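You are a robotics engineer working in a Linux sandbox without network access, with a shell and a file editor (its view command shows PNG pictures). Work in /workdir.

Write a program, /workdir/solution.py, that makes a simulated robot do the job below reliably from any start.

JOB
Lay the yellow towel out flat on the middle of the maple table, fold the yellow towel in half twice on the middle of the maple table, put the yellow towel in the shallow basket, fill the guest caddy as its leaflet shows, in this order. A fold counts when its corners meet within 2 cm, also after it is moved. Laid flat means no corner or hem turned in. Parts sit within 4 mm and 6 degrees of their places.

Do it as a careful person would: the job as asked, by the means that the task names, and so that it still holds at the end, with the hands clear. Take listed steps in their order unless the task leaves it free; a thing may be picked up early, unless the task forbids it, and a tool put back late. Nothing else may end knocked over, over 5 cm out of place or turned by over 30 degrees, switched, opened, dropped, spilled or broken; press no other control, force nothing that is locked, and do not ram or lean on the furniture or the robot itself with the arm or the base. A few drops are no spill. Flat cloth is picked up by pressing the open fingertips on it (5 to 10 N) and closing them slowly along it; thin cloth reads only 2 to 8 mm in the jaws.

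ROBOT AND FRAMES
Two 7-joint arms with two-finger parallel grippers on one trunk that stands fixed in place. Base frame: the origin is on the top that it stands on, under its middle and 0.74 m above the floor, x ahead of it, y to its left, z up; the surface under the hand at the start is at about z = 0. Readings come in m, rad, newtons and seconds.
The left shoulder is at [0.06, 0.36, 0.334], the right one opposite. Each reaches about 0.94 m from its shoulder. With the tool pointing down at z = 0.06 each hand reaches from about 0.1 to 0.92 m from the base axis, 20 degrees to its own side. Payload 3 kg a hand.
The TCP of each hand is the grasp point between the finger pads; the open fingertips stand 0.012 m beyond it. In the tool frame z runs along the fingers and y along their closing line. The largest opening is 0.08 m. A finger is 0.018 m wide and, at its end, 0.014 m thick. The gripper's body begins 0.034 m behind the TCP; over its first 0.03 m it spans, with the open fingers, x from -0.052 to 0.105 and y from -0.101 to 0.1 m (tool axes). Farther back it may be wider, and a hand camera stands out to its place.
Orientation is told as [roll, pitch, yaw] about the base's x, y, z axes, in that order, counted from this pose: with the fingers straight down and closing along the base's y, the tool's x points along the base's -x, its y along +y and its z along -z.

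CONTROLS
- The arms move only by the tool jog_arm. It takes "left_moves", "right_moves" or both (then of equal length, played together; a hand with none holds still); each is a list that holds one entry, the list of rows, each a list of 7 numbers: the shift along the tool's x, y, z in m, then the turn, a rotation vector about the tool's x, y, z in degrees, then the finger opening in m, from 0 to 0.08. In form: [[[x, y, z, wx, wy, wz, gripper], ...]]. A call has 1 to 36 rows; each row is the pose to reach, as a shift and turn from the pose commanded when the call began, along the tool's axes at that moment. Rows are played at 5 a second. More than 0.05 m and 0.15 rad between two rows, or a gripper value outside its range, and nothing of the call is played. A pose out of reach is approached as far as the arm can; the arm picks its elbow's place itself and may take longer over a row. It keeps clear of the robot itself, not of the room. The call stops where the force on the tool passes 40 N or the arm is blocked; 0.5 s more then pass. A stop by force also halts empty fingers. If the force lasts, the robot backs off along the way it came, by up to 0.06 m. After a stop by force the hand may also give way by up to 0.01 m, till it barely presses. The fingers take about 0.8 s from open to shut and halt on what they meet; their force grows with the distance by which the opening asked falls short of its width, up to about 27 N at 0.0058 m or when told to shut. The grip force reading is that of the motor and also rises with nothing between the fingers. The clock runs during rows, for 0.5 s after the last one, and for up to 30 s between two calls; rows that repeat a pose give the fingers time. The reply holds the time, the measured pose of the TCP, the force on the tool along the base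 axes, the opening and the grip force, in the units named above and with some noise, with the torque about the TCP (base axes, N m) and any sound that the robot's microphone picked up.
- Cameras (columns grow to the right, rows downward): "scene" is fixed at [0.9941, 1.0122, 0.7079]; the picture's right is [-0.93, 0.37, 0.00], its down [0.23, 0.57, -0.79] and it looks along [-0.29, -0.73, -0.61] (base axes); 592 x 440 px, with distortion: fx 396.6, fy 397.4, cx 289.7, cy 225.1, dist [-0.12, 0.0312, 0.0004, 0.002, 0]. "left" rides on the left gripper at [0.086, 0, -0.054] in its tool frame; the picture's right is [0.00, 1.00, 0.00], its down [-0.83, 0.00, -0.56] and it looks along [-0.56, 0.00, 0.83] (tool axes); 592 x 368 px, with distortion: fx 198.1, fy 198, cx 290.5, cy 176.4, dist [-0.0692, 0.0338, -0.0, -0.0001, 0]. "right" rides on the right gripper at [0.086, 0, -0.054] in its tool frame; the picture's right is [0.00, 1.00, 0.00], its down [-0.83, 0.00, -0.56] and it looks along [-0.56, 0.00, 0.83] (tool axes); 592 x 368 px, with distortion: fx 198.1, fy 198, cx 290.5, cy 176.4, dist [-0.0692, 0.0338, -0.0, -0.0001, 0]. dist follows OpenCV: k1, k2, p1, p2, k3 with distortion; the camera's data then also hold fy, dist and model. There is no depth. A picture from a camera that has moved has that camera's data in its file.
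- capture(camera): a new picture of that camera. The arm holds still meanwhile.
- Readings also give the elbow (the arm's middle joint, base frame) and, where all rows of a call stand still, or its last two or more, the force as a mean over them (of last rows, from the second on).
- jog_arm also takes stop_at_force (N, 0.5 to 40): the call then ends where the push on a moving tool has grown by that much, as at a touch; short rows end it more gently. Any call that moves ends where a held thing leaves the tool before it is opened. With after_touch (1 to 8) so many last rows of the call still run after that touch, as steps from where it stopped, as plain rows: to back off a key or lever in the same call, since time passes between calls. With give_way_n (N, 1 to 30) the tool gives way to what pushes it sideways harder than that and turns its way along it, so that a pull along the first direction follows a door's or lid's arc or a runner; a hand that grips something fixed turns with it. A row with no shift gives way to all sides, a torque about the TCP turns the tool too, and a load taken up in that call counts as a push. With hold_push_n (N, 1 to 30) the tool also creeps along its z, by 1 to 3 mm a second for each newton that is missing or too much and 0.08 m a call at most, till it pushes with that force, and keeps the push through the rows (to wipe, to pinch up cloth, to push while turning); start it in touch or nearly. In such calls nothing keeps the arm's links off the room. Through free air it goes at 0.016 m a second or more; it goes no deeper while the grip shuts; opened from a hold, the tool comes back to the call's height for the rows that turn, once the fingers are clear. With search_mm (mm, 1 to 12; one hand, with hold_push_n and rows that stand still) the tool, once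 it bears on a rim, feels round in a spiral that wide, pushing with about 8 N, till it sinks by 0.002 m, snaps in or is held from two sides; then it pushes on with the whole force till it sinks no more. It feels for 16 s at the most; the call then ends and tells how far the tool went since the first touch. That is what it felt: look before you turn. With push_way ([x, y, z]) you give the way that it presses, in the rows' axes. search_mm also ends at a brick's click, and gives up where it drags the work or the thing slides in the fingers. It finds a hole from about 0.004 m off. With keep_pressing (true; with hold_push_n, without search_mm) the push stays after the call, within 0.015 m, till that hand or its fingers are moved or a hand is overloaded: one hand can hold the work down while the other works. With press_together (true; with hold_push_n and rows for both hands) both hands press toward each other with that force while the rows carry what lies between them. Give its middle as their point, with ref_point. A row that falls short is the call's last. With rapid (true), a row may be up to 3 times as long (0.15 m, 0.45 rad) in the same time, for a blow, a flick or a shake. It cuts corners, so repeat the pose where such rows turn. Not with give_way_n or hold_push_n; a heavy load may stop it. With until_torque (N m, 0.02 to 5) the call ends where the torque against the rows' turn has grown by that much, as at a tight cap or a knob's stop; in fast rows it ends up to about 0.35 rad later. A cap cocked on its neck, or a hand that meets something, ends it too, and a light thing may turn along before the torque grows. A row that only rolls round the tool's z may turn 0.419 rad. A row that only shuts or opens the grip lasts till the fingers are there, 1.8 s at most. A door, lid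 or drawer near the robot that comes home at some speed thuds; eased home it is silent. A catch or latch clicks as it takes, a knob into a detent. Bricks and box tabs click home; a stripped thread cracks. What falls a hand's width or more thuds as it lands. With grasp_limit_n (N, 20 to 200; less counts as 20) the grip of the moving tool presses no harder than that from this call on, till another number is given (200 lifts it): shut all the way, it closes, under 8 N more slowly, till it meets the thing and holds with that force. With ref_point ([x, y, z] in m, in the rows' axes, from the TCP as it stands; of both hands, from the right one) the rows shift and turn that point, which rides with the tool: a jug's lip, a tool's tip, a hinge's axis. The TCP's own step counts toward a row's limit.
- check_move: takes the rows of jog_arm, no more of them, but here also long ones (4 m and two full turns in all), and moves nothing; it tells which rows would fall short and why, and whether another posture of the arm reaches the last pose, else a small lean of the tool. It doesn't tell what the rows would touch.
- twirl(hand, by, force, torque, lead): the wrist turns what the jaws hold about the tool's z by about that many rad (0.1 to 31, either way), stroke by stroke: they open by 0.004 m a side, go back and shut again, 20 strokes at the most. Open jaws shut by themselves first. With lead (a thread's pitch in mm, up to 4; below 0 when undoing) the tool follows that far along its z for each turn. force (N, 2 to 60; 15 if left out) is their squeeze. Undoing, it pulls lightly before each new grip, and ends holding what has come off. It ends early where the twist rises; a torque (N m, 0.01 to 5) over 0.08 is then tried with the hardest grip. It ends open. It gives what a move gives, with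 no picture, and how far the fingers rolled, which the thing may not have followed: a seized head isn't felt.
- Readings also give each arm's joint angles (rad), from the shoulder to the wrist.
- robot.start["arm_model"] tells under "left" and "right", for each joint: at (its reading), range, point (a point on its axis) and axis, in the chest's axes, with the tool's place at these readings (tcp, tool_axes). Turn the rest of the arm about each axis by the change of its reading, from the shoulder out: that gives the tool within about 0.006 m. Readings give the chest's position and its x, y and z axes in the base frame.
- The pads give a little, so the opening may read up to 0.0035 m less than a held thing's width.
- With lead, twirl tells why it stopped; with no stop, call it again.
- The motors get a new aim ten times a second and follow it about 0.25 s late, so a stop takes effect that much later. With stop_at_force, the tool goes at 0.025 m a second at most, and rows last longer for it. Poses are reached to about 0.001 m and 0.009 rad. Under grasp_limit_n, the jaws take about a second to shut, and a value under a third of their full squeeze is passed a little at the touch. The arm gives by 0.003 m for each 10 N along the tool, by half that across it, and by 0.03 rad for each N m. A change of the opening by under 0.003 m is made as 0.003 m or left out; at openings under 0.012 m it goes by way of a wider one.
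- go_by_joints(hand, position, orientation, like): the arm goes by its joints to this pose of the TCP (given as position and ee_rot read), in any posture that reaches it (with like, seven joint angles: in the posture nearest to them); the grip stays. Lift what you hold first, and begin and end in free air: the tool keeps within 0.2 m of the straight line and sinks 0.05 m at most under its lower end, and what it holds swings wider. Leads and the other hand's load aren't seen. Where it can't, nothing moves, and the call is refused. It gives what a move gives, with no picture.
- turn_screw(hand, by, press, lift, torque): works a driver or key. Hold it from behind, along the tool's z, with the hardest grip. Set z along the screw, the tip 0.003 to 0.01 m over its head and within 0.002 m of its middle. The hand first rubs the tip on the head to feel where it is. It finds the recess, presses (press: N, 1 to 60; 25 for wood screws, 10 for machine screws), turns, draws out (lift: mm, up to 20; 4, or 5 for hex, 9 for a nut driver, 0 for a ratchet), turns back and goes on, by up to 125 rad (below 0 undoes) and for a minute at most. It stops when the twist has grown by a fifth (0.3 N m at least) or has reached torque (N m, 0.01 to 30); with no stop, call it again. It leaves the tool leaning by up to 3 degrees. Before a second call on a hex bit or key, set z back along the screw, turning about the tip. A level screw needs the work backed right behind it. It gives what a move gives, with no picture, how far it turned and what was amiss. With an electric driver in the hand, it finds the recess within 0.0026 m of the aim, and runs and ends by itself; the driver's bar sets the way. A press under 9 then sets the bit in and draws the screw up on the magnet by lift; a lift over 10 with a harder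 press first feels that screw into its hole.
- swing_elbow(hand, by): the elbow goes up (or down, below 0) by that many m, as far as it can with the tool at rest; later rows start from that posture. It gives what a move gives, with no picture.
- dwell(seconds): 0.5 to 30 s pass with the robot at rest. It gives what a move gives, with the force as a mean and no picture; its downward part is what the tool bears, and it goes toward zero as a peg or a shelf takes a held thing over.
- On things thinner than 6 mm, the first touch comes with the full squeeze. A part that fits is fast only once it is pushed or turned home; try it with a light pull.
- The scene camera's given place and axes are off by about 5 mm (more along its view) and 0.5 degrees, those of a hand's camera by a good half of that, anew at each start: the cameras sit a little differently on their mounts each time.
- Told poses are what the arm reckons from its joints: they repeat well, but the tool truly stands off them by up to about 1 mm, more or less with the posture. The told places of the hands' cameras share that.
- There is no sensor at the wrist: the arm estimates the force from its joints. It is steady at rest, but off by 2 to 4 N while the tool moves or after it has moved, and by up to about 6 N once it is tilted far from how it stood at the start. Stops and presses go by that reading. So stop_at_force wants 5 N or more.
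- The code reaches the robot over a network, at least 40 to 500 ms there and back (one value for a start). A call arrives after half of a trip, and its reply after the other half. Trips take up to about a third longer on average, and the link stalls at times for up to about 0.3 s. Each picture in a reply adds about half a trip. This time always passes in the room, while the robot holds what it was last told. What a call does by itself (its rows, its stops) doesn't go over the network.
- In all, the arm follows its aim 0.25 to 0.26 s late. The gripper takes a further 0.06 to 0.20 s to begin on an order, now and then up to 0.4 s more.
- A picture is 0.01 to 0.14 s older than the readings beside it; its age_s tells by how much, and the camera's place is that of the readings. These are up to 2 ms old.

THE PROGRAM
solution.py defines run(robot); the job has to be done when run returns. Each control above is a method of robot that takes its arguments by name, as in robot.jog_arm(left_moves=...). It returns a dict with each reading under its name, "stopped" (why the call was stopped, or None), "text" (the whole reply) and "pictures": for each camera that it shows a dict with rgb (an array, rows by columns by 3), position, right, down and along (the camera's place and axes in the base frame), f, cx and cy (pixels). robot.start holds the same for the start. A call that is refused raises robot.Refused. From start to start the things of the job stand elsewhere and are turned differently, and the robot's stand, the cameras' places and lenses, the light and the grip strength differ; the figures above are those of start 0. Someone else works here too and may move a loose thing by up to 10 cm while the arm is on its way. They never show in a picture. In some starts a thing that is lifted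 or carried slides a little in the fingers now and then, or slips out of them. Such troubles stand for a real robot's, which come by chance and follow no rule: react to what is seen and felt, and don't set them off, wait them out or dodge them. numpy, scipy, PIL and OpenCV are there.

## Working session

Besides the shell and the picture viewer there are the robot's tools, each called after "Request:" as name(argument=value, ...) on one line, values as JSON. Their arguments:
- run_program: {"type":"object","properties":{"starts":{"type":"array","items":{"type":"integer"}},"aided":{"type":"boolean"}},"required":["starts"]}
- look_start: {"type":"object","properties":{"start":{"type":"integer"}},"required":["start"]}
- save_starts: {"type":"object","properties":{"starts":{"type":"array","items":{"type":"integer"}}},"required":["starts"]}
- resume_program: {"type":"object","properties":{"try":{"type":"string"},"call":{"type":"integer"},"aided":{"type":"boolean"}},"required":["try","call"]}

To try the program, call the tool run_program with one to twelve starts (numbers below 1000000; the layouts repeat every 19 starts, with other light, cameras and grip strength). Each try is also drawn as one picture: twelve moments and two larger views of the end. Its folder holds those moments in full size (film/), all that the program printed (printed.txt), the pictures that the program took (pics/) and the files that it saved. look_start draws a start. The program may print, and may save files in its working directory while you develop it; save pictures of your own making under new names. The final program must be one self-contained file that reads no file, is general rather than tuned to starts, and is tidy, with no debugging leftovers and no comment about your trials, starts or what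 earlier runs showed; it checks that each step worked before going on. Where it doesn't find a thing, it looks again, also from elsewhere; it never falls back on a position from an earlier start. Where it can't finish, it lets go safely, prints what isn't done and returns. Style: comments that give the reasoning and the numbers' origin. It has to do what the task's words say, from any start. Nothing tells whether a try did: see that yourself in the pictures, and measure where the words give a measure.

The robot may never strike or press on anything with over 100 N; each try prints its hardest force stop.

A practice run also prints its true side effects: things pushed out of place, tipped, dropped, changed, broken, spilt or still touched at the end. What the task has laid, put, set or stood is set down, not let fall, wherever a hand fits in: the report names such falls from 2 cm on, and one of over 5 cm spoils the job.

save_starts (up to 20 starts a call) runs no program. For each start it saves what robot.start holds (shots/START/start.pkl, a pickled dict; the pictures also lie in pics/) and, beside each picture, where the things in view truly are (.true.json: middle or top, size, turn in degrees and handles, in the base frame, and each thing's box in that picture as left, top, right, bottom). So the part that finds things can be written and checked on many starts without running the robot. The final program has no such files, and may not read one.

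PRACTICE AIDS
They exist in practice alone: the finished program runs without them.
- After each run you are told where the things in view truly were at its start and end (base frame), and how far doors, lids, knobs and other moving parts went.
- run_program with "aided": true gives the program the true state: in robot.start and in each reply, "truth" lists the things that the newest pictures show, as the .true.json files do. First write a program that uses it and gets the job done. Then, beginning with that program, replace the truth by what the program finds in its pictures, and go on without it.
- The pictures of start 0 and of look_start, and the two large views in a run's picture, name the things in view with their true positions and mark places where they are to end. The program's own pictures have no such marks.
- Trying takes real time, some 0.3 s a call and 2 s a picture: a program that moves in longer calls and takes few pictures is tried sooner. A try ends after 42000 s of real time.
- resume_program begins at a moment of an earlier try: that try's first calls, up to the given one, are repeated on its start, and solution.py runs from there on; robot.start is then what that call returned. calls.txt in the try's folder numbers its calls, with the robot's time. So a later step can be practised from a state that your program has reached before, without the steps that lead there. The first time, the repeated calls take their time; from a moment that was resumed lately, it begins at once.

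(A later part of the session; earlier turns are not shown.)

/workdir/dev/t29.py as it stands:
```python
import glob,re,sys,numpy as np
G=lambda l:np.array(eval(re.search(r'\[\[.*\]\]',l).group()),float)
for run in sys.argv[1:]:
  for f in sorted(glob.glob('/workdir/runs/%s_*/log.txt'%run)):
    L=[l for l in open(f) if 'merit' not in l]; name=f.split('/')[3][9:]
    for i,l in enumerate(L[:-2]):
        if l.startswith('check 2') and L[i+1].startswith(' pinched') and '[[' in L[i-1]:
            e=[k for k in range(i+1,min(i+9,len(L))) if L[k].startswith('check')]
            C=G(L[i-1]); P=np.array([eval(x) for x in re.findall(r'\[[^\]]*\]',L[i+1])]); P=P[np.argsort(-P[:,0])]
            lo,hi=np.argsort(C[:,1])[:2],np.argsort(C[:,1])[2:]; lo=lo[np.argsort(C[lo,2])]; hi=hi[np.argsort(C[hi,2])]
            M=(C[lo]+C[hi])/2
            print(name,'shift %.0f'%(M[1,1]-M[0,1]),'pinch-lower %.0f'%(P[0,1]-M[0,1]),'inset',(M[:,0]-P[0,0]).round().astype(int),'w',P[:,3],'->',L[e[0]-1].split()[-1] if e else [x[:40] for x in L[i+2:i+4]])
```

Request:
run_program(starts=[900,901,902,903,904,905,906,907,908,909,910,911], aided=true)

```text
start 900: the program ran to its end; ended at 727 s after 359 calls; force stops 1, the hardest at 40 N; side effects: towel basket was pushed out of place; fingertip towel is still touched; picture: runs/072_start900/film.png
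truly, at the start (base frame, m): yellow towel middle [0.537, 0.179, 0.022], its own corners [[0.521, 0.118, 0.003], [0.447, 0.237, 0.004], [0.51, 0.242, 0.041], [0.593, 0.085, 0.003]], 29% lying open; middle of the maple table top [0.46, 0.18, 0.0], turned 90.0 degrees; towel basket top [0.478, 0.44, 0.008], turned 95.0 degrees; bamboo guest caddy middle [0.606, -0.073, 0.008], turned 88.0 degrees; mini shampoo middle [0.408, -0.092, 0.043], turned 90.0 degrees; mini lotion middle [0.408, -0.248, 0.043], turned 90.0 degrees; mini body wash middle [0.408, -0.142, 0.043], turned 90.0 degrees; votive candle middle [0.408, -0.195, 0.025], turned 90.0 degrees; round guest dish middle [0.478, -0.106, 0.015], turned 90.0 degrees; guest cup middle [0.478, -0.236, 0.039], turned 90.0 degrees; round guest soap middle [0.48, -0.173, 0.015], turned 90.0 degrees; gray toiletry tray middle [0.445, -0.17, 0.007], turned 90.0 degrees; shallow basket middle [0.478, 0.44, 0.023], turned 95.0 degrees; red t-shirt middle [0.347, -0.461, 0.036], its own corners (two of the hem, then the upper outer ends) [[0.426, -0.457, 0.005], [0.354, -0.465, 0.005], [0.298, -0.363, 0.005], [0.402, -0.538, 0.005]], the middle of its top edge [0.263, -0.438, 0.009], 20% lying open; small wash tub middle [0.35, -0.452, 0.023], turned 90.0 degrees; guest caddy leaflet middle [0.207, -0.089, 0.133], turned 90.0 degrees
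truly, at the end (base frame, m): yellow towel middle [0.613, 0.215, 0.006], its own corners [[0.697, 0.075, 0.003], [0.698, 0.074, 0.009], [0.71, 0.352, 0.008], [0.705, 0.351, 0.003]], 47% lying open; middle of the maple table top [0.46, 0.18, 0.0], turned 90.0 degrees; towel basket top [0.277, 0.454, 0.008], turned 0.0 degrees; bamboo guest caddy middle [0.606, -0.073, 0.008], turned 88.0 degrees; mini shampoo middle [0.408, -0.092, 0.043], turned 90.0 degrees; mini lotion middle [0.408, -0.248, 0.043], turned 90.0 degrees; mini body wash middle [0.408, -0.142, 0.043], turned 90.0 degrees; votive candle middle [0.408, -0.195, 0.025], turned 90.0 degrees; round guest dish middle [0.478, -0.106, 0.015], turned 90.0 degrees; guest cup middle [0.478, -0.236, 0.039], turned 90.0 degrees; round guest soap middle [0.48, -0.173, 0.015], turned 90.0 degrees; gray toiletry tray middle [0.445, -0.17, 0.007], turned 90.0 degrees; guest caddy leaflet middle [0.207, -0.089, 0.133], turned 90.0 degrees; red t-shirt middle [0.347, -0.461, 0.036], its own corners (two of the hem, then the upper outer ends) [[0.426, -0.457, 0.005], [0.354, -0.465, 0.005], [0.298, -0.363, 0.005], [0.402, -0.538, 0.005]], the middle of its top edge [0.263, -0.438, 0.009], 20% lying open; small wash tub middle [0.35, -0.452, 0.023], turned 90.0 degrees; shallow basket middle [0.277, 0.454, 0.023], turned 0.0 degrees
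Trouble: stopped in row 3 (left hand): the held thing left the tool; the commanded pose is now the measured one.
Trouble: stopped in row 3 (left hand): the held thing left the tool; the commanded pose is now the measured one.
Trouble: stopped in row 3 (right hand): the held thing left the tool; the commanded pose is now the measured one.
Trouble: stopped in row 4 (right hand): the held thing left the tool; the commanded pose is now the measured one.
Trouble: stopped in row 3 (left hand): the force on the tool passed its limit at 40 N (the readings are from after the stop); the commanded pose is now the measured one.
Trouble: the towel is not flat.
Trouble: the towel is not flat.
Trouble: the towel is not flat.
Trouble: stopped in row 3 (left hand): the held thing left the tool; the commanded pose is now the measured one.
TIME UP

start 901: the program ran to its end; ended at 721 s after 326 calls; force stops 1, the hardest at 40 N; side effects: towel basket was pushed out of place; picture: runs/072_start901/film.png
truly, at the start (base frame, m): yellow towel middle [0.537, 0.179, 0.022], its own corners [[0.521, 0.118, 0.003], [0.447, 0.237, 0.004], [0.508, 0.241, 0.041], [0.594, 0.086, 0.003]], 29% lying open; middle of the maple table top [0.46, 0.18, 0.0], turned 90.0 degrees; towel basket top [0.499, 0.412, 0.008], turned 100.0 degrees; bamboo guest caddy middle [0.655, -0.199, 0.008], turned -104.0 degrees; mini shampoo middle [0.421, -0.107, 0.043], turned 82.0 degrees; mini lotion middle [0.4, -0.261, 0.043], turned 82.0 degrees; mini body wash middle [0.414, -0.156, 0.043], turned 82.0 degrees; votive candle middle [0.407, -0.209, 0.025], turned 82.0 degrees; round guest dish middle [0.488, -0.13, 0.015], turned 82.0 degrees; guest cup middle [0.471,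 -0.259, 0.039], turned 82.0 degrees; round guest soap middle [0.481, -0.196, 0.015], turned 82.0 degrees; shallow basket middle [0.499, 0.412, 0.023], turned 100.0 degrees; gray toiletry tray middle [0.447, -0.189, 0.007], turned 82.0 degrees
truly, at the end (base frame, m): yellow towel middle [0.588, 0.193, 0.003], its own corners [[0.449, -0.006, 0.004], [0.448, 0.388, 0.003], [0.716, 0.402, 0.003], [0.72, -0.015, 0.003]], 99% lying open; middle of the maple table top [0.46, 0.18, 0.0], turned 90.0 degrees; towel basket top [0.276, 0.446, 0.008], turned 1.0 degrees; bamboo guest caddy middle [0.655, -0.199, 0.008], turned -104.0 degrees; mini shampoo middle [0.421, -0.107, 0.043], turned 82.0 degrees; mini lotion middle [0.4, -0.261, 0.043], turned 82.0 degrees; mini body wash middle [0.414, -0.156, 0.043], turned 82.0 degrees; votive candle middle [0.407, -0.209, 0.025], turned 82.0 degrees; round guest dish middle [0.488, -0.13, 0.015], turned 82.0 degrees; guest cup middle [0.471, -0.259, 0.039], turned 82.0 degrees; round guest soap middle [0.481, -0.196, 0.015], turned 82.0 degrees; gray toiletry tray middle [0.447, -0.189, 0.007], turned 82.0 degrees; red t-shirt middle [0.347, -0.461, 0.036], its own corners (two of the hem, then the upper outer ends) [[0.426, -0.457, 0.005], [0.354, -0.465, 0.005], [0.298, -0.363, 0.005], [0.402, -0.538, 0.005]], the middle of its top edge [0.263, -0.438, 0.009], 20% lying open; small wash tub middle [0.35, -0.452, 0.023], turned 90.0 degrees; guest caddy leaflet middle [0.211, -0.046, 0.133], turned 97.0 degrees
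Trouble: a pinch came up empty.
Trouble: a pinch came up empty.
Trouble: stopped in row 3 (left hand): the force on the tool passed its limit at 40 N (the readings are from after the stop); the commanded pose is now the measured one.
Trouble: the towel is not flat.
Trouble: the towel is not flat.
Trouble: the towel is not flat.
TIME UP

start 902: the program ran to its end; ended at 721 s after 316 calls; force stops 0; side effects: towel basket was pushed out of place; fingertip towel is still touched; picture: runs/072_start902/film.png
truly, at the start (base frame, m): yellow towel middle [0.537, 0.329, 0.022], its own corners [[0.521, 0.268, 0.003], [0.447, 0.387, 0.004], [0.51, 0.392, 0.041], [0.593, 0.235, 0.003]], 29% lying open; middle of the maple table top [0.46, 0.33, 0.0], turned 90.0 degrees; towel basket top [0.531, 0.569, 0.008], turned 88.0 degrees; bamboo guest caddy middle [0.631, -0.008, 0.008], turned 100.0 degrees; mini shampoo middle [0.405, 0.054, 0.043], turned 95.0 degrees; mini lotion middle [0.418, -0.101, 0.043], turned 95.0 degrees; mini body wash middle [0.409, 0.005, 0.043], turned 95.0 degrees; votive candle middle [0.414, -0.048, 0.025], turned 95.0 degrees; round guest dish middle [0.476, 0.047, 0.015], turned 95.0 degrees; guest cup middle [0.487, -0.083, 0.039], turned 95.0 degrees; round guest soap middle [0.484, -0.02, 0.015], turned 95.0 degrees; gray toiletry tray middle [0.448, -0.02, 0.007], turned 95.0 degrees; shallow basket middle [0.531, 0.569, 0.023], turned 88.0 degrees; red t-shirt middle [0.347, -0.311, 0.036], its own corners (two of the hem, then the upper outer ends) [[0.426, -0.307, 0.005], [0.354, -0.315, 0.005], [0.298, -0.213, 0.005], [0.402, -0.388, 0.005]], the middle of its top edge [0.263, -0.288, 0.009],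 20% lying open; guest caddy leaflet middle [0.21, 0.07, 0.133], turned 98.0 degrees; small wash tub middle [0.35, -0.302, 0.023], turned 90.0 degrees
truly, at the end (base frame, m): yellow towel middle [0.553, 0.438, 0.071], its own corners [[0.571, 0.425, 0.003], [0.555, 0.548, 0.285], [0.526, 0.572, 0.028], [0.569, 0.22, 0.008]], 38% lying open; middle of the maple table top [0.46, 0.33, 0.0], turned 90.0 degrees; towel basket top [0.22, 0.608, 0.008], turned -1.0 degrees; bamboo guest caddy middle [0.631, -0.06, 0.008], turned 100.0 degrees; mini shampoo middle [0.405, 0.054, 0.043], turned 95.0 degrees; mini lotion middle [0.418, -0.101, 0.043], turned 95.0 degrees; mini body wash middle [0.409, 0.005, 0.043], turned 95.0 degrees; votive candle middle [0.414, -0.048, 0.025], turned 95.0 degrees; round guest dish middle [0.476, 0.047, 0.015], turned 95.0 degrees; guest cup middle [0.487, -0.083, 0.039], turned 95.0 degrees; round guest soap middle [0.484, -0.02, 0.015], turned 95.0 degrees; gray toiletry tray middle [0.448, -0.02, 0.007], turned 95.0 degrees; guest caddy leaflet middle [0.21, 0.07, 0.133], turned 98.0 degrees; shallow basket middle [0.22, 0.608, 0.023], turned -1.0 degrees
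Trouble: a pinch came up empty.
Trouble: the towel slid out of the fingers.
Trouble: a pinch came up empty.
Trouble: no tip of the towel is within reach.
Trouble: no tip of the towel is within reach.
Trouble: no tip of the towel is within reach.
Trouble: no tip of the towel is within reach.
Trouble: no tip of the towel is within reach.
Trouble: a pinch came up empty.
TIME UP

start 903: the program ran to its end; ended at 441 s after 237 calls; force stops 0; side effects: none; picture: runs/072_start903/film.png
truly, at the start (base frame, m): yellow towel middle [0.537, 0.279, 0.022], its own corners [[0.521, 0.218, 0.003], [0.447, 0.337, 0.004], [0.51, 0.342, 0.041], [0.593, 0.185, 0.003]], 29% lying open; middle of the maple table top [0.46, 0.28, 0.0], turned 90.0 degrees; towel basket top [0.548, 0.574, 0.008], turned 87.0 degrees; bamboo guest caddy middle [0.648, -0.005, 0.008], turned -79.0 degrees; mini shampoo middle [0.437, -0.004, 0.043], turned 78.0 degrees; mini lotion middle [0.406, -0.156, 0.043], turned 78.0 degrees; mini body wash middle [0.427, -0.053, 0.043], turned 78.0 degrees; votive candle middle [0.417, -0.105, 0.025], turned 78.0 degrees; round guest dish middle [0.503, -0.031, 0.015], turned 78.0 degrees; guest cup middle [0.477, -0.159, 0.039], turned 78.0 degrees; round guest soap middle [0.492, -0.097, 0.015], turned 78.0 degrees; shallow basket middle [0.548, 0.574, 0.023], turned 87.0 degrees; gray toiletry tray middle [0.458, -0.087, 0.007], turned 78.0 degrees; guest caddy leaflet middle [0.226, 0.007, 0.133], turned 93.0 degrees
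truly, at the end (base frame, m): yellow towel middle [0.552, 0.588, 0.021], its own corners [[0.654, 0.535, 0.011], [0.649, 0.52, 0.012], [0.649, 0.522, 0.019], [0.647, 0.521, 0.029]], 25% lying open; middle of the maple table top [0.46, 0.28, 0.0], turned 90.0 degrees; towel basket top [0.548, 0.573, 0.008], turned 89.0 degrees; bamboo guest caddy middle [0.622, -0.06, 0.008], turned -80.0 degrees; mini shampoo middle [0.433, -0.005, 0.043], turned 80.0 degrees; mini lotion middle [0.404, -0.159, 0.043], turned 79.0 degrees; mini body wash middle [0.424, -0.055, 0.043], turned 80.0 degrees; votive candle middle [0.414, -0.107, 0.025], turned 79.0 degrees; round guest dish middle [0.499, -0.032, 0.015], turned 79.0 degrees; guest cup middle [0.475, -0.16, 0.039], turned 79.0 degrees; round guest soap middle [0.489, -0.098, 0.015], turned 79.0 degrees; red t-shirt middle [0.347, -0.361, 0.036], its own corners (two of the hem, then the upper outer ends) [[0.426, -0.357, 0.005], [0.354, -0.365, 0.005], [0.298, -0.263, 0.005], [0.402, -0.438, 0.005]], the middle of its top edge [0.263, -0.338, 0.009], 20% lying open; shallow basket middle [0.548, 0.573, 0.023], turned 89.0 degrees; small wash tub middle [0.35, -0.352, 0.023], turned 90.0 degrees
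Trouble: a finger landed on the caddy.
Done: the towel lies folded in the basket and the caddy is filled.

start 904: the program ran to its end; ended at 720 s after 340 calls; force stops 0; side effects: towel basket was pushed out of place; fingertip towel is still touched; picture: runs/072_start904/film.png
truly, at the start (base frame, m): yellow towel middle [0.537, 0.279, 0.022], its own corners [[0.521, 0.218, 0.003], [0.447, 0.337, 0.004], [0.51, 0.342, 0.041], [0.593, 0.185, 0.003]], 29% lying open; middle of the maple table top [0.46, 0.28, 0.0], turned 90.0 degrees; towel basket top [0.489, 0.637, 0.008], turned 93.0 degrees; bamboo guest caddy middle [0.644, -0.125, 0.008], turned 87.0 degrees; mini shampoo middle [0.403, -0.013, 0.043], turned 95.0 degrees; mini lotion middle [0.418, -0.168, 0.043], turned 95.0 degrees; mini body wash middle [0.408, -0.062, 0.043], turned 95.0 degrees; votive candle middle [0.413, -0.115, 0.025], turned 95.0 degrees; round guest dish middle [0.474, -0.02, 0.015], turned 95.0 degrees; guest cup middle [0.486, -0.149, 0.039], turned 95.0 degrees; round guest soap middle [0.482, -0.086, 0.015], turned 95.0 degrees; gray toiletry tray middle [0.447, -0.087, 0.007], turned 95.0 degrees; shallow basket middle [0.489, 0.637, 0.023], turned 93.0 degrees
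truly, at the end (base frame, m): yellow towel middle [0.63, 0.287, 0.006], its own corners [[0.697, 0.537, 0.015], [0.493, 0.191, 0.003], [0.678, 0.072, 0.002], [0.497, 0.366, 0.002]], 58% lying open; middle of the maple table top [0.46, 0.28, 0.0], turned 90.0 degrees; towel basket top [0.22, 0.605, 0.008], turned 2.0 degrees; bamboo guest caddy middle [0.644, -0.125, 0.008], turned 87.0 degrees; mini shampoo middle [0.403, -0.013, 0.043], turned 95.0 degrees; mini lotion middle [0.418, -0.168, 0.043], turned 95.0 degrees; mini body wash middle [0.408, -0.062, 0.043], turned 95.0 degrees; votive candle middle [0.413, -0.115, 0.025], turned 95.0 degrees; round guest dish middle [0.474, -0.02, 0.015], turned 95.0 degrees; guest cup middle [0.486, -0.149, 0.039], turned 95.0 degrees; round guest soap middle [0.482, -0.086, 0.015], turned 95.0 degrees; gray toiletry tray middle [0.447, -0.087, 0.007], turned 95.0 degrees; shallow basket middle [0.22, 0.605, 0.023], turned 2.0 degrees
Trouble: the towel's corners do not meet.
Trouble: the towel's corners do not meet.
Trouble: the towel's corners do not meet.
Trouble: a pinch came up empty.
Trouble: stopped in row 3 (left hand): the held thing left the tool; the commanded pose is now the measured one.
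Trouble: a pinch came up empty.
Trouble: a pinch came up empty.
Trouble: a pinch came up empty.
Trouble: a pinch came up empty.
TIME UP

start 905: the program ran to its end; ended at 724 s after 327 calls; force stops 0; side effects: towel basket was pushed out of place; fingertip towel is still touched; picture: runs/072_start905/film.png
truly, at the start (base frame, m): yellow towel middle [0.537, 0.179, 0.022], its own corners [[0.521, 0.118, 0.003], [0.447, 0.237, 0.004], [0.51, 0.242, 0.041], [0.593, 0.085, 0.003]], 29% lying open; middle of the maple table top [0.46, 0.18, 0.0], turned 90.0 degrees; towel basket top [0.524, 0.508, 0.008], turned 95.0 degrees; bamboo guest caddy middle [0.611, -0.205, 0.008], turned -86.0 degrees; mini shampoo middle [0.402, -0.098, 0.043], turned 90.0 degrees; mini lotion middle [0.4, -0.254, 0.043], turned 90.0 degrees; mini body wash middle [0.401, -0.148, 0.043], turned 90.0 degrees; votive candle middle [0.401, -0.201, 0.025], turned 90.0 degrees; round guest dish middle [0.471, -0.113, 0.015], turned 90.0 degrees; guest cup middle [0.47, -0.243, 0.039], turned 90.0 degrees; round guest soap middle [0.473, -0.18, 0.015], turned 90.0 degrees; gray toiletry tray middle [0.438, -0.176, 0.007], turned 90.0 degrees; shallow basket middle [0.524, 0.508, 0.023], turned 95.0 degrees; guest caddy leaflet middle [0.22, -0.04, 0.133], turned 91.0 degrees; red t-shirt middle [0.347, -0.461, 0.036], its own corners (two of the hem, then the upper outer ends) [[0.426, -0.457, 0.005], [0.354, -0.465, 0.005], [0.298, -0.363, 0.005], [0.402, -0.538, 0.005]], the middle of its top edge [0.263, -0.438, 0.009], 20% lying open
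truly, at the end (base frame, m): yellow towel middle [0.631, 0.199, 0.005], its own corners [[0.51, -0.006, 0.003], [0.517, 0.408, 0.004], [0.699, 0.381, 0.01], [0.699, 0.022, 0.007]], 80% lying open; middle of the maple table top [0.46, 0.18, 0.0], turned 90.0 degrees; towel basket top [0.282, 0.509, 0.008], turned -179.0 degrees; bamboo guest caddy middle [0.611, -0.205, 0.008], turned -86.0 degrees; mini shampoo middle [0.402, -0.098, 0.043], turned 90.0 degrees; mini lotion middle [0.4, -0.254, 0.043], turned 90.0 degrees; mini body wash middle [0.401, -0.148, 0.043], turned 90.0 degrees; votive candle middle [0.401, -0.201, 0.025], turned 90.0 degrees; round guest dish middle [0.471, -0.113, 0.015], turned 90.0 degrees; guest cup middle [0.47, -0.243, 0.039], turned 90.0 degrees; round guest soap middle [0.473, -0.18, 0.015], turned 90.0 degrees; gray toiletry tray middle [0.438, -0.176, 0.007], turned 90.0 degrees
Trouble: a pinch came up empty.
Trouble: stopped in row 13 (right hand): the arm was blocked; the commanded pose is now the measured one.
Trouble: the towel's corners do not meet.
Trouble: the towel's corners do not meet.
Trouble: the towel's corners do not meet.
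Trouble: a pinch came up empty.
TIME UP

start 906: the program ran to its end; ended at 723 s after 319 calls; force stops 2, the hardest at 40 N; side effects: towel basket was pushed out of place; fingertip towel is still touched; picture: runs/072_start906/film.png
truly, at the start (base frame, m): yellow towel middle [0.537, 0.179, 0.022], its own corners [[0.521, 0.118, 0.003], [0.447, 0.237, 0.004], [0.51, 0.242, 0.041], [0.593, 0.085, 0.003]], 29% lying open; middle of the maple table top [0.46, 0.18, 0.0], turned 90.0 degrees; towel basket top [0.546, 0.413, 0.008], turned 87.0 degrees; bamboo guest caddy middle [0.634, -0.148, 0.008], turned 111.0 degrees; mini shampoo middle [0.408, -0.092, 0.043], turned 90.0 degrees; mini lotion middle [0.408, -0.248, 0.043], turned 90.0 degrees; mini body wash middle [0.408, -0.142, 0.043], turned 90.0 degrees; votive candle middle [0.408, -0.195, 0.025], turned 90.0 degrees; round guest dish middle [0.478, -0.106, 0.015], turned 90.0 degrees; guest cup middle [0.478, -0.236, 0.039], turned 90.0 degrees; round guest soap middle [0.48, -0.173, 0.015], turned 90.0 degrees; gray toiletry tray middle [0.445, -0.17, 0.007], turned 90.0 degrees; shallow basket middle [0.546, 0.413, 0.023], turned 87.0 degrees; guest caddy leaflet middle [0.202, -0.05, 0.133], turned 89.0 degrees; red t-shirt middle [0.347, -0.461, 0.036], its own corners (two of the hem, then the upper outer ends) [[0.426, -0.457, 0.005], [0.354, -0.465, 0.005], [0.298, -0.363, 0.005], [0.402, -0.538, 0.005]], the middle of its top edge [0.263, -0.438, 0.009], 20% lying open; small wash tub middle [0.35, -0.452, 0.023], turned 90.0 degrees
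truly, at the end (base frame, m): yellow towel middle [0.57, 0.336, 0.082], its own corners [[0.617, 0.433, 0.059], [0.537, 0.136, 0.003], [0.567, 0.347, 0.005], [0.561, 0.424, 0.283]], 37% lying open; middle of the maple table top [0.46, 0.18, 0.0], turned 90.0 degrees; bamboo guest caddy middle [0.634, -0.148, 0.008], turned 111.0 degrees; mini shampoo middle [0.408, -0.092, 0.043], turned 90.0 degrees; mini lotion middle [0.408, -0.248, 0.043], turned 90.0 degrees; mini body wash middle [0.408, -0.142, 0.043], turned 90.0 degrees; votive candle middle [0.408, -0.195, 0.025], turned 90.0 degrees; round guest dish middle [0.478, -0.106, 0.015], turned 90.0 degrees; guest cup middle [0.478, -0.236, 0.039], turned 90.0 degrees; round guest soap middle [0.48, -0.173, 0.015], turned 90.0 degrees; gray toiletry tray middle [0.445, -0.17, 0.007], turned 90.0 degrees; red t-shirt middle [0.347, -0.461, 0.036], its own corners (two of the hem, then the upper outer ends) [[0.426, -0.457, 0.005], [0.354, -0.465, 0.005], [0.298, -0.363, 0.005], [0.402, -0.538, 0.005]], the middle of its top edge [0.263, -0.438, 0.009], 20% lying open; small wash tub middle [0.35, -0.452, 0.023], turned 90.0 degrees; shallow basket middle [0.277, 0.463, 0.023], turned 179.0 degrees; guest caddy leaflet middle [0.202, -0.05, 0.133], turned 89.0 degrees
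Trouble: stopped in row 3 (left hand): the force on the tool passed its limit at 40 N (the readings are from after the stop); the commanded pose is now the measured one.
Trouble: the towel is not flat.
Trouble: the towel is not flat.
Trouble: the towel is not flat.
Trouble: stopped in row 3 (left hand): the force on the tool passed its limit at 40 N (the readings are from after the stop); the commanded pose is now the measured one.
Trouble: the towel is not flat.
Trouble: the towel is not flat.
Trouble: the towel is not flat.
Trouble: a pinch came up empty.
TIME UP

start 907: the program ran to its end; ended at 471 s after 232 calls; force stops 0; side effects: none; picture: runs/072_start907/film.png
truly, at the start (base frame, m): yellow towel middle [0.537, 0.279, 0.022], its own corners [[0.521, 0.218, 0.003], [0.447, 0.337, 0.004], [0.51, 0.342, 0.041], [0.593, 0.185, 0.003]], 29% lying open; middle of the maple table top [0.46, 0.28, 0.0], turned 90.0 degrees; towel basket top [0.479, 0.561, 0.008], turned 94.0 degrees; bamboo guest caddy middle [0.636, -0.047, 0.008], turned 105.0 degrees; mini shampoo middle [0.41, -0.015, 0.043], turned 93.0 degrees; mini lotion middle [0.419, -0.171, 0.043], turned 93.0 degrees; mini body wash middle [0.413, -0.065, 0.043], turned 93.0 degrees; votive candle middle [0.416, -0.118, 0.025], turned 93.0 degrees; round guest dish middle [0.481, -0.025, 0.015], turned 93.0 degrees; guest cup middle [0.488, -0.155, 0.039], turned 93.0 degrees; round guest soap middle [0.486, -0.092, 0.015], turned 93.0 degrees; gray toiletry tray middle [0.451, -0.091, 0.007], turned 93.0 degrees; shallow basket middle [0.479, 0.561, 0.023], turned 94.0 degrees
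truly, at the end (base frame, m): yellow towel middle [0.467, 0.554, 0.021], its own corners [[0.364, 0.605, 0.011], [0.366, 0.614, 0.015], [0.366, 0.614, 0.021], [0.366, 0.611, 0.033]], 25% lying open; middle of the maple table top [0.46, 0.28, 0.0], turned 90.0 degrees; towel basket top [0.466, 0.558, 0.008], turned 92.0 degrees; bamboo guest caddy middle [0.636, -0.047, 0.008], turned 105.0 degrees; mini shampoo middle [0.41, -0.015, 0.043], turned 93.0 degrees; mini lotion middle [0.419, -0.171, 0.043], turned 93.0 degrees; mini body wash middle [0.413, -0.065, 0.043], turned 93.0 degrees; votive candle middle [0.416, -0.118, 0.025], turned 93.0 degrees; round guest dish middle [0.481, -0.025, 0.015], turned 93.0 degrees; guest cup middle [0.488, -0.155, 0.039], turned 93.0 degrees; round guest soap middle [0.486, -0.092, 0.015], turned 93.0 degrees; shallow basket middle [0.466, 0.558, 0.023], turned 92.0 degrees; red t-shirt middle [0.347, -0.361, 0.036], its own corners (two of the hem, then the upper outer ends) [[0.426, -0.357, 0.005], [0.354, -0.365, 0.005], [0.298, -0.263, 0.005], [0.402, -0.438, 0.005]], the middle of its top edge [0.263, -0.338, 0.009], 20% lying open; small wash tub middle [0.35, -0.352, 0.023], turned 90.0 degrees
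Done: the towel lies folded in the basket and the caddy is filled.

start 908: the program ran to its end; ended at 721 s after 362 calls; force stops 0; side effects: towel basket was pushed out of place; fingertip towel is still touched; picture: runs/072_start908/film.png
truly, at the start (base frame, m): yellow towel middle [0.537, -0.121, 0.022], its own corners [[0.521, -0.182, 0.003], [0.447, -0.063, 0.004], [0.51, -0.058, 0.041], [0.593, -0.215, 0.003]], 29% lying open; middle of the maple table top [0.46, -0.12, 0.0], turned 90.0 degrees; towel basket top [0.512, 0.164, 0.008], turned 80.0 degrees; bamboo guest caddy middle [0.65, -0.441, 0.008], turned 85.0 degrees; mini shampoo middle [0.408, -0.402, 0.043], turned 99.0 degrees; mini lotion middle [0.431, -0.556, 0.043], turned 99.0 degrees; mini body wash middle [0.415, -0.451, 0.043], turned 99.0 degrees; votive candle middle [0.423, -0.504, 0.025], turned 99.0 degrees; round guest dish middle [0.479, -0.405, 0.015], turned 99.0 degrees; guest cup middle [0.499, -0.534, 0.039], turned 99.0 degrees; round guest soap middle [0.491, -0.471, 0.015], turned 99.0 degrees; guest caddy leaflet middle [0.235, -0.405, 0.133], turned 89.0 degrees; gray toiletry tray middle [0.456, -0.473, 0.007], turned 99.0 degrees; shallow basket middle [0.512, 0.164, 0.023], turned 80.0 degrees
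truly, at the end (base frame, m): yellow towel middle [0.766, -0.092, 0.189], its own corners [[0.773, -0.299, 0.076], [0.756, 0.109, 0.073], [0.744, 0.079, 0.283], [0.741, -0.256, 0.28]], 17% lying open; middle of the maple table top [0.46, -0.12, 0.0], turned 90.0 degrees; towel basket top [0.22, 0.112, 0.008], turned 1.0 degrees; bamboo guest caddy middle [0.65, -0.441, 0.008], turned 85.0 degrees; mini shampoo middle [0.408, -0.402, 0.043], turned 99.0 degrees; mini lotion middle [0.431, -0.556, 0.043], turned 99.0 degrees; mini body wash middle [0.415, -0.451, 0.043], turned 99.0 degrees; votive candle middle [0.423, -0.504, 0.025], turned 99.0 degrees; round guest dish middle [0.479, -0.405, 0.015], turned 99.0 degrees; guest cup middle [0.499, -0.534, 0.039], turned 99.0 degrees; round guest soap middle [0.491, -0.471, 0.015], turned 99.0 degrees
Trouble: the towel does not lie within the basket.
Trouble: the towel does not lie within the basket.
Trouble: the towel does not lie within the basket.
TIME UP

start 909: the program ran to its end; ended at 663 s after 347 calls; force stops 0; side effects: none; picture: runs/072_start909/film.png
truly, at the start (base frame, m): yellow towel middle [0.537, 0.279, 0.022], its own corners [[0.521, 0.218, 0.003], [0.447, 0.337, 0.004], [0.51, 0.342, 0.041], [0.593, 0.185, 0.003]], 29% lying open; middle of the maple table top [0.46, 0.28, 0.0], turned 90.0 degrees; towel basket top [0.525, 0.553, 0.008], turned 65.0 degrees; bamboo guest caddy middle [0.637, -0.123, 0.008], turned -179.0 degrees; mini shampoo middle [0.408, 0.008, 0.043], turned 90.0 degrees; mini lotion middle [0.408, -0.148, 0.043], turned 90.0 degrees; mini body wash middle [0.408, -0.042, 0.043], turned 90.0 degrees; votive candle middle [0.408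, -0.095, 0.025], turned 90.0 degrees; round guest dish middle [0.478, -0.006, 0.015], turned 90.0 degrees; guest cup middle [0.478, -0.136, 0.039], turned 90.0 degrees; round guest soap middle [0.48, -0.073, 0.015], turned 90.0 degrees; shallow basket middle [0.525, 0.553, 0.023], turned 65.0 degrees; gray toiletry tray middle [0.445, -0.07, 0.007], turned 90.0 degrees; guest caddy leaflet middle [0.205, 0.037, 0.133], turned 93.0 degrees
truly, at the end (base frame, m): yellow towel middle [0.522, 0.555, 0.021], its own corners [[0.601, 0.465, 0.03], [0.586, 0.455, 0.02], [0.587, 0.455, 0.015], [0.591, 0.467, 0.011]], 27% lying open; middle of the maple table top [0.46, 0.28, 0.0], turned 90.0 degrees; towel basket top [0.519, 0.553, 0.008], turned 66.0 degrees; bamboo guest caddy middle [0.637, -0.123, 0.008], turned -179.0 degrees; mini shampoo middle [0.408, 0.008, 0.043], turned 90.0 degrees; mini lotion middle [0.408, -0.148, 0.043], turned 90.0 degrees; mini body wash middle [0.408, -0.042, 0.043], turned 90.0 degrees; votive candle middle [0.408, -0.095, 0.025], turned 90.0 degrees; round guest dish middle [0.478, -0.006, 0.015], turned 90.0 degrees; guest cup middle [0.478, -0.136, 0.039], turned 90.0 degrees; round guest soap middle [0.48, -0.073, 0.015], turned 90.0 degrees; shallow basket middle [0.519, 0.553, 0.023], turned 66.0 degrees; red t-shirt middle [0.347, -0.361, 0.036], its own corners (two of the hem, then the upper outer ends) [[0.426, -0.357, 0.005], [0.354, -0.365, 0.005], [0.298, -0.263, 0.005], [0.402, -0.438, 0.005]], the middle of its top edge [0.263, -0.338, 0.009], 20% lying open; small wash tub middle [0.35, -0.352, 0.023], turned 90.0 degrees
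Trouble: the towel's corners do not meet.
Trouble: the towel's corners do not meet.
Trouble: the towel's corners do not meet.
Done: the towel lies folded in the basket and the caddy is filled.

start 910: the program ran to its end; ended at 721 s after 369 calls; force stops 0; side effects: towel basket was pushed out of place; fingertip towel is still touched; picture: runs/072_start910/film.png
truly, at the start (base frame, m): yellow towel middle [0.536, 0.177, 0.024], its own corners [[0.521, 0.118, 0.003], [0.449, 0.24, 0.003], [0.503, 0.226, 0.052], [0.592, 0.084, 0.003]], 27% lying open; middle of the maple table top [0.46, 0.18, 0.0], turned 90.0 degrees; towel basket top [0.504, 0.428, 0.008], turned 61.0 degrees; bamboo guest caddy middle [0.637, -0.166, 0.008], turned 92.0 degrees; mini shampoo middle [0.422, -0.095, 0.043], turned 88.0 degrees; mini lotion middle [0.417, -0.251, 0.043], turned 88.0 degrees; mini body wash middle [0.421, -0.145, 0.043], turned 88.0 degrees; votive candle middle [0.419, -0.198, 0.025], turned 88.0 degrees; round guest dish middle [0.492, -0.111, 0.015], turned 88.0 degrees; guest cup middle [0.487, -0.241, 0.039], turned 88.0 degrees; round guest soap middle [0.491, -0.178, 0.015], turned 88.0 degrees; shallow basket middle [0.504, 0.428, 0.023], turned 61.0 degrees; gray toiletry tray middle [0.457, -0.174, 0.007], turned 88.0 degrees; red t-shirt middle [0.347, -0.461, 0.036], its own corners (two of the hem, then the upper outer ends) [[0.426, -0.457, 0.005], [0.354, -0.465, 0.005], [0.298, -0.363, 0.005], [0.402, -0.538, 0.005]], the middle of its top edge [0.263, -0.438, 0.009], 20% lying open; small wash tub middle [0.35, -0.452, 0.023], turned 90.0 degrees
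truly, at the end (base frame, m): yellow towel middle [0.558, 0.241, 0.011], its own corners [[0.586, 0.03, 0.014], [0.575, 0.337, 0.003], [0.643, 0.413, 0.003], [0.598, 0.089, 0.009]], 42% lying open; middle of the maple table top [0.46, 0.18, 0.0], turned 90.0 degrees; towel basket top [0.283, 0.513, 0.008], turned 180.0 degrees; bamboo guest caddy middle [0.637, -0.166, 0.008], turned 92.0 degrees; mini shampoo middle [0.422, -0.095, 0.043], turned 88.0 degrees; mini lotion middle [0.417, -0.251, 0.043], turned 88.0 degrees; mini body wash middle [0.421, -0.145, 0.043], turned 88.0 degrees; votive candle middle [0.419, -0.198, 0.025], turned 88.0 degrees; round guest dish middle [0.492, -0.111, 0.015], turned 88.0 degrees; guest cup middle [0.487, -0.241, 0.039], turned 88.0 degrees; round guest soap middle [0.491, -0.178, 0.015], turned 88.0 degrees; gray toiletry tray middle [0.457, -0.174, 0.007], turned 88.0 degrees; guest caddy leaflet middle [0.224, -0.043, 0.133], turned 83.0 degrees; red t-shirt middle [0.347, -0.461, 0.036], its own corners (two of the hem, then the upper outer ends) [[0.426, -0.457, 0.005], [0.354, -0.465, 0.005], [0.298, -0.363, 0.005], [0.402, -0.538, 0.005]], the middle of its top edge [0.263, -0.438, 0.009], 20% lying open; small wash tub middle [0.35, -0.452, 0.023], turned 90.0 degrees
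Trouble: a pinch came up empty.
Trouble: stopped in row 12 (right hand): the arm was blocked (forearm on something outside); the commanded pose is now the measured one.
Trouble: the towel's corners do not meet.
Trouble: the towel's corners do not meet.
Trouble: the towel's corners do not meet.
Trouble: the towel does not hang from the hand.
Trouble: a hand fell 41 mm short.
Trouble: stopped in row 4 (right hand): the held thing left the tool; the commanded pose is now the measured one.
TIME UP

start 911: the program ran to its end; ended at 725 s after 411 calls; force stops 0; side effects: towel basket was pushed out of place; fingertip towel is still touched; picture: runs/072_start911/film.png
truly, at the start (base frame, m): yellow towel middle [0.537, 0.179, 0.022], its own corners [[0.521, 0.118, 0.003], [0.447, 0.237, 0.004], [0.51, 0.242, 0.041], [0.593, 0.085, 0.003]], 29% lying open; middle of the maple table top [0.46, 0.18, 0.0], turned 90.0 degrees; towel basket top [0.511, 0.521, 0.008], turned 78.0 degrees; bamboo guest caddy middle [0.628, -0.178, 0.008], turned -102.0 degrees; mini shampoo middle [0.408, -0.092, 0.043], turned 90.0 degrees; mini lotion middle [0.408, -0.248, 0.043], turned 90.0 degrees; mini body wash middle [0.408, -0.142, 0.043], turned 90.0 degrees; votive candle middle [0.408, -0.195, 0.025], turned 90.0 degrees; round guest dish middle [0.478, -0.106, 0.015], turned 90.0 degrees; guest cup middle [0.478, -0.236, 0.039], turned 90.0 degrees; round guest soap middle [0.48, -0.173, 0.015], turned 90.0 degrees; gray toiletry tray middle [0.445, -0.17, 0.007], turned 90.0 degrees; red t-shirt middle [0.347, -0.461, 0.036], its own corners (two of the hem, then the upper outer ends) [[0.426, -0.457, 0.005], [0.354, -0.465, 0.005], [0.298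, -0.363, 0.005], [0.402, -0.538, 0.005]], the middle of its top edge [0.263, -0.438, 0.009], 20% lying open; small wash tub middle [0.35, -0.452, 0.023], turned 90.0 degrees; shallow basket middle [0.511, 0.521, 0.023], turned 78.0 degrees; guest caddy leaflet middle [0.194, -0.04, 0.133], turned 89.0 degrees
truly, at the end (base frame, m): yellow towel middle [0.657, 0.219, 0.006], its own corners [[0.713, 0.471, 0.017], [0.537, 0.124, 0.003], [0.716, -0.036, 0.004], [0.539, 0.309, 0.025]], 56% lying open; middle of the maple table top [0.46, 0.18, 0.0], turned 90.0 degrees; towel basket top [0.281, 0.512, 0.008], turned 2.0 degrees; bamboo guest caddy middle [0.628, -0.178, 0.008], turned -102.0 degrees; mini shampoo middle [0.408, -0.092, 0.043], turned 90.0 degrees; mini lotion middle [0.408, -0.248, 0.043], turned 90.0 degrees; mini body wash middle [0.408, -0.142, 0.043], turned 90.0 degrees; votive candle middle [0.408, -0.195, 0.025], turned 90.0 degrees; round guest dish middle [0.478, -0.106, 0.015], turned 90.0 degrees; guest cup middle [0.478, -0.236, 0.039], turned 90.0 degrees; round guest soap middle [0.48, -0.173, 0.015], turned 90.0 degrees; gray toiletry tray middle [0.445, -0.17, 0.007], turned 90.0 degrees; shallow basket middle [0.281, 0.512, 0.023], turned 2.0 degrees; red t-shirt middle [0.347, -0.461, 0.036], its own corners (two of the hem, then the upper outer ends) [[0.426, -0.457, 0.005], [0.354, -0.465, 0.005], [0.298, -0.363, 0.005], [0.402, -0.538, 0.005]], the middle of its top edge [0.263, -0.438, 0.009], 20% lying open; small wash tub middle [0.35, -0.452, 0.023], turned 90.0 degrees; guest caddy leaflet middle [0.19, -0.037, 0.133], turned 90.0 degrees
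Trouble: the towel's corners no longer meet.
Trouble: the towel's corners no longer meet.
Trouble: the towel's corners no longer meet.
Trouble: a pinch came up empty.
TIME UP
```

```bash
cd /workdir; grep "^S \|^smooth" runs/072_*/log.txt | sed 's/runs.072_start//; s/.log.txt//' | cut -c1-150; python3 dev/t24.py 072 2>/dev/null | grep -v "^[0-9a-z\[].*,.* T "; python3 dev/t29.py 072
```

```text
903:S start out -17   0   0   2 | along   4   0   0   3 | z   3   3   9  19 | gap 19 | in 298 144 tcp 302.6 w 40.2 46.2 open 0.28 t=348
903:S pinch out -17   0   0  -1 | along   4   0   0   2 | z   3   7  13  27 | gap 17 | in  96  62 tcp 26.6 w 19.6 20.4 open 0.17 t=366
903:S hang  out -13  -9   9  25 | along   4   0   0  -3 | z  77  64  76  87 | gap 40 | in 100  18 tcp 145.1 w 16.6 17.6 open 0.11 t=368
903:S down  out -14   1  -1   0 | along   3   0   0  -3 | z  11  12  19  31 | gap 16 | in 101  61 tcp 40.4 w 16.7 17.5 open 0.16 t=373
903:S open  out -14   1  -1   1 | along   5   0   0  -3 | z  11  12  19  29 | gap 17 | in 101  93 tcp 118.0 w 80.0 80.0 open 0.25 t=378
903:smooth [5.0,-11.9] 9.914 [1.7,12.5]
903:S pat   out -14   1  -1   0 | along   5   0   0  -2 | z  11  12  19  29 | gap 16 | in 100  85 tcp 116.0 w 79.4 46.0 open 0.25 t=422
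903:smooth [3.7,-2.7] 12.28 [1.0,14.9]
905:S start out -15   1  -1 -11 | along   5   0   0   9 | z   3   6  12  21 | gap 17 | in 292 151 tcp 303.1 w 40.1 46.4 open 0.27 t=362
905:S pinch out -14   1  -1 -12 | along   2   0   0   8 | z   3   9  14  22 | gap 16 | in  95  67 tcp 26.1 w 17.5 18.1 open 0.16 t=377
905:S hang  out -16  -2   2  23 | along   7  -1   1   6 | z  67  56  65  89 | gap 39 | in  93  16 tcp 143.0 w 17.0 17.7 open 0.11 t=379
907:S start out -18  -1   1   1 | along   4   0   0   4 | z   3   3   9  19 | gap 19 | in 285 144 tcp 302.4 w 40.3 46.5 open 0.27 t=341
907:S pinch out -16   0   0  -9 | along   2   0   0  -2 | z   3   5  11  30 | gap 17 | in  99  71 tcp 25.7 w 18.2 15.8 open 0.18 t=356
907:S hang  out -18  -6   6  36 | along   3   0   0 -11 | z  50  53  58  85 | gap 56 | in  96  16 tcp 143.0 w 16.5 15.2 open 0.11 t=359
907:S down  out  -8   1  -1 -21 | along   3   0   0  -8 | z  11  16  22  56 | gap 23 | in  98  72 tcp 37.3 w 16.5 14.9 open 0.19 t=365
907:S open  out  -9   0   0  -3 | along   2   0   0  -4 | z  11  15  21  33 | gap 10 | in  98 107 tcp 116.2 w 79.9 79.9 open 0.25 t=371
907:smooth [4.5,-9.6] 10.91 [10.1,-1.7]
907:S pat   out  -9   0   0  -3 | along   2   0   0   0 | z  11  15  21  33 | gap 9 | in 100  87 tcp 121.4 w 79.9 45.9 open 0.25 t=425
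907:smooth [4.8,-6.3] 11.72 [10.1,-2.7]
907:S pat   out  -9   0   0  -3 | along   2   0   0   0 | z  11  15  21  33 | gap 9 | in 100  90 tcp 116.2 w 79.9 45.9 open 0.25 t=445
907:smooth [4.6,-6.2] 10.62 [10.8,-2.1]
908:S start out -16  -2   2  -2 | along   6   0   0   8 | z   3   7  12  20 | gap 20 | in -29 139 tcp 302.5 w 40.3 46.2 open 0.26 t=331
908:S pinch out -14  -1   1  -7 | along   5   1  -1   6 | z   3  10  18  30 | gap 17 | in  95  59 tcp 26.8 w 20.5 16.5 open 0.18 t=348
908:S hang  out   4 -10  10  18 | along -34   0   0  10 | z   7  65  70  82 | gap 46 | in  91   2 tcp 143.5 w 19.1 14.2 open 0.11 t=350
908:S down  out  51  -1   1  -2 | along -28   1  -1   7 | z  15  15  21  31 | gap 64 | in  97  57 tcp 39.8 w 19.1 14.2 open 0.20 t=356
908:S open  out  50  -2   2   1 | along -27   1  -1   8 | z  15  12  19  27 | gap 60 | in  96  85 tcp 119.3 w 79.9 79.5 open 0.25 t=362
908:smooth [2.3,-16.6] 26.12 [3.7,3.2]
908:S pat   out  52  -2   2  -2 | along -22   0   0   8 | z  15  12  19  27 | gap 61 | in 100  50 tcp 115.4 w 79.9 46.5 open 0.25 t=411
908:smooth [1.1,-9.8] 26.83 [4.4,3.6]
908:S pat   out -21   0   0   8 | along  52  -2   2  -3 | z  15  12  19  27 | gap 62 | in  30 122 tcp 115.7 w 79.9 46.5 open 0.26 t=431
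908:smooth [0.1,-9.1] 25.79 [4.8,4.3]
908:smooth [0.7,-9.2] 26.04 [3.9,4.6]
908:S pat   out -21   0   0   8 | along  52  -2   2  -3 | z  15  12  19  28 | gap 62 | in  31 123 tcp 116.2 w 79.9 46.5 open 0.26 t=464
908:smooth [0.3,-9.9] 25.34 [4.2,5.4]
908:S pat   out -21   0   0   8 | along  52  -2   2  -3 | z  15  12  19  28 | gap 62 | in  31 123 tcp 116.6 w 79.9 46.5 open 0.26 t=482
908:smooth [0.4,-9.4] 26.18 [4.0,5.5]
909:S start out -13  -2   2 -10 | along   5  -1   1  14 | z   3   6  11  19 | gap 17 | in 290 150 tcp 302.6 w 40.5 46.5 open 0.27 t=569
909:S pinch out -11  -2   2 -13 | along   3  -1   1  11 | z   3  10  15  25 | gap 17 | in  92  68 tcp 24.6 w 18.5 20.8 open 0.18 t=583
909:S hang  out -14  -3   3  16 | along  -1   0   0  12 | z  56  56  62  82 | gap 33 | in  91  15 tcp 142.8 w 17.7 17.0 open 0.11 t=586
909:S down  out -13   0   0 -17 | along   0   0   0   9 | z  11  15  21  31 | gap 19 | in  98  72 tcp 37.6 w 17.5 17.3 open 0.18 t=591
909:S open  out -12   0   0 -14 | along   0   0   0  10 | z  11  15  20  30 | gap 17 | in  98  88 tcp 123.0 w 80.0 80.0 open 0.24 t=595
909:smooth [4.8,-12.9] 15.15 [4.5,-1.1]
909:S pat   out -13   0   0 -15 | along  -1   0   0   9 | z  11  15  20  30 | gap 18 | in 100  83 tcp 115.8 w 80.0 46.0 open 0.27 t=644
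909:smooth [2.8,-0.7] 15.99 [5.2,3.5]
910:S start out -11  -7   7   8 | along   3   0   0   2 | z   3   7   8  16 | gap 19 | in 300 134 tcp 303.1 w 40.3 46.0 open 0.27 t=336
910:S pinch out -10  -6   6   5 | along   3  -1   1   0 | z   3   7  10  21 | gap 16 | in  92  62 tcp 26.3 w 15.9 16.6 open 0.18 t=352
910:S hang  out  -7  -3   3  33 | along  -2  -2   2 -14 | z  65  71  64  81 | gap 42 | in  96  18 tcp 144.6 w 15.3 15.3 open 0.12 t=354
911:S start out -24   0   0   1 | along  11   1  -1   5 | z   3   3   9  17 | gap 27 | in 295 143 tcp 302.6 w 40.2 46.2 open 0.27 t=297
911:S pinch out -25   0   0   0 | along  11   0   0   5 | z   2   3   9  21 | gap 27 | in  92  69 tcp 26.3 w 16.2 16.5 open 0.18 t=310
911:S hang  out  -7  -3   3  22 | along  14   1  -1   3 | z  67  53  59  65 | gap 31 | in  88  12 tcp 142.8 w 15.9 15.9 open 0.12 t=312
911:S down  out -22   0   0   0 | along  11   1  -1   1 | z  11  11  17  27 | gap 26 | in  92  71 tcp 41.0 w 15.9 16.2 open 0.16 t=317
911:S open  out -24  -1   1   3 | along  12   1  -1   1 | z  11  11  17  26 | gap 29 | in  92 100 tcp 117.5 w 79.9 79.7 open 0.21 t=322
911:smooth [5.9,-29.9] 10.25 [0.2,-2.2]
911:S pat   out -26  -1   1   1 | along  11   1  -1   1 | z  12  11  17  28 | gap 29 | in  99  62 tcp 116.0 w 79.9 45.6 open 0.22 t=365
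911:smooth [4.8,-24.9] 8.195 [1.3,-2.2]
911:S pat   out -25  -1   1   0 | along  12   1  -1   1 | z  12  11  17  29 | gap 29 | in 100  67 tcp 115.4 w 79.9 45.6 open 0.23 t=379
911:smooth [4.2,-22.8] 8.114 [1.89,-1.789]
911:smooth [4.0,-22.8] 8.166 [1.73,-1.71]
911:S pat   out -26   0   0  -1 | along  12   1  -1   2 | z  12  11  17  29 | gap 29 | in  99  69 tcp 118.7 w 79.9 45.6 open 0.23 t=401
911:smooth [3.8,-22.4] 8.383 [2.2,-1.3]
911:S pat   out -25  -1   1   0 | along  12   0   0   2 | z  12  11  17  29 | gap 28 | in  99  69 tcp 118.0 w 79.9 45.6 open 0.23 t=415
911:smooth [3.6,-22.0] 8.119 [2.2,-0.6]
903 2 [0,1] [3,0] [-1  6] f7
903   4   out -17   0   0   2  along   4   0   0   3  gap 19 [-2  2] f8
904 2 [0,-4] [8,-2] [2 3] f6
904   4   out  51  47 -47 -46  along -73 -74  74  82  gap 183 [13 57] f62
905 2 [1,2] [2,1] [1 4] f5
905   4   out -15   1  -1 -11  along   5   0   0   9  gap 17 [-1  4] f9
905     B out -20   1  -1 -14  along   9  -2   2  13  gap 23 [  2 -32] f68
907 2 [0,1] [2,1] [-1  4] f6
907   4   out -18  -1   1   1  along   4   0   0   4  gap 19 [0 1] f8
908 2 [2,-2] [4,1] [0 6] f9
908   4   out -16  -2   2  -2  along   6   0   0   8  gap 20 [2 4] f9
909 2 [3,3] [1,2] [-2  5] f6
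909   4   out  51  45 -45 -40  along -69 -74  74  73  gap 173 [ 7 58] f66
909 2 [7,0] [3,2] [-1  8] f5
909   4   out -13  -2   2 -10  along   5  -1   1  14  gap 17 [0 5] f12
910 2 [10,-2] [2,-1] [0 6] f7
910   4   out -11  -7   7   8  along   3   0   0   2  gap 19 [-2  2] f7
910     B out -10  -7   7   7  along   5   0   0  -6  gap 21 [ 19 -38] f35
911 2 [10,1] [3,-1] [0 8] f6
911   4   out -24   0   0   1  along  11   1  -1   5  gap 27 [-2  3] f8
table 7 mean out -16  -2   2  -2 along   5   0   0   7 sd out   4   2   2   6 along   2   1   1   4
basket 2 mean out -15  -3   3  -3 along   7  -1   1   3 sd out   5   4   4  11 along   2   1   1   9
903 shift 0 pinch-lower 1 inset [14 15] w [8.8 8.4] -> 19
904 shift -3 pinch-lower -4 inset [15 19] w [7.3 8.4] -> [4,1]
905 shift 2 pinch-lower 0 inset [19 20] w [8.9 8.5] -> 17
907 shift 1 pinch-lower 2 inset [15 16] w [8.9 8.6] -> 19
908 shift -0 pinch-lower -1 inset [14 17] w [10.2  8.9] -> 20
909 shift 2 pinch-lower 2 inset [15 17] w [7.  8.5] -> [6,5]
909 shift 1 pinch-lower 1 inset [12 17] w [9.2 8.8] -> 17
910 shift -2 pinch-lower -0 inset [13 19] w [8.6 8.1] -> 19
911 shift 0 pinch-lower 1 inset [10 16] w [8.6 9.2] -> 27
```

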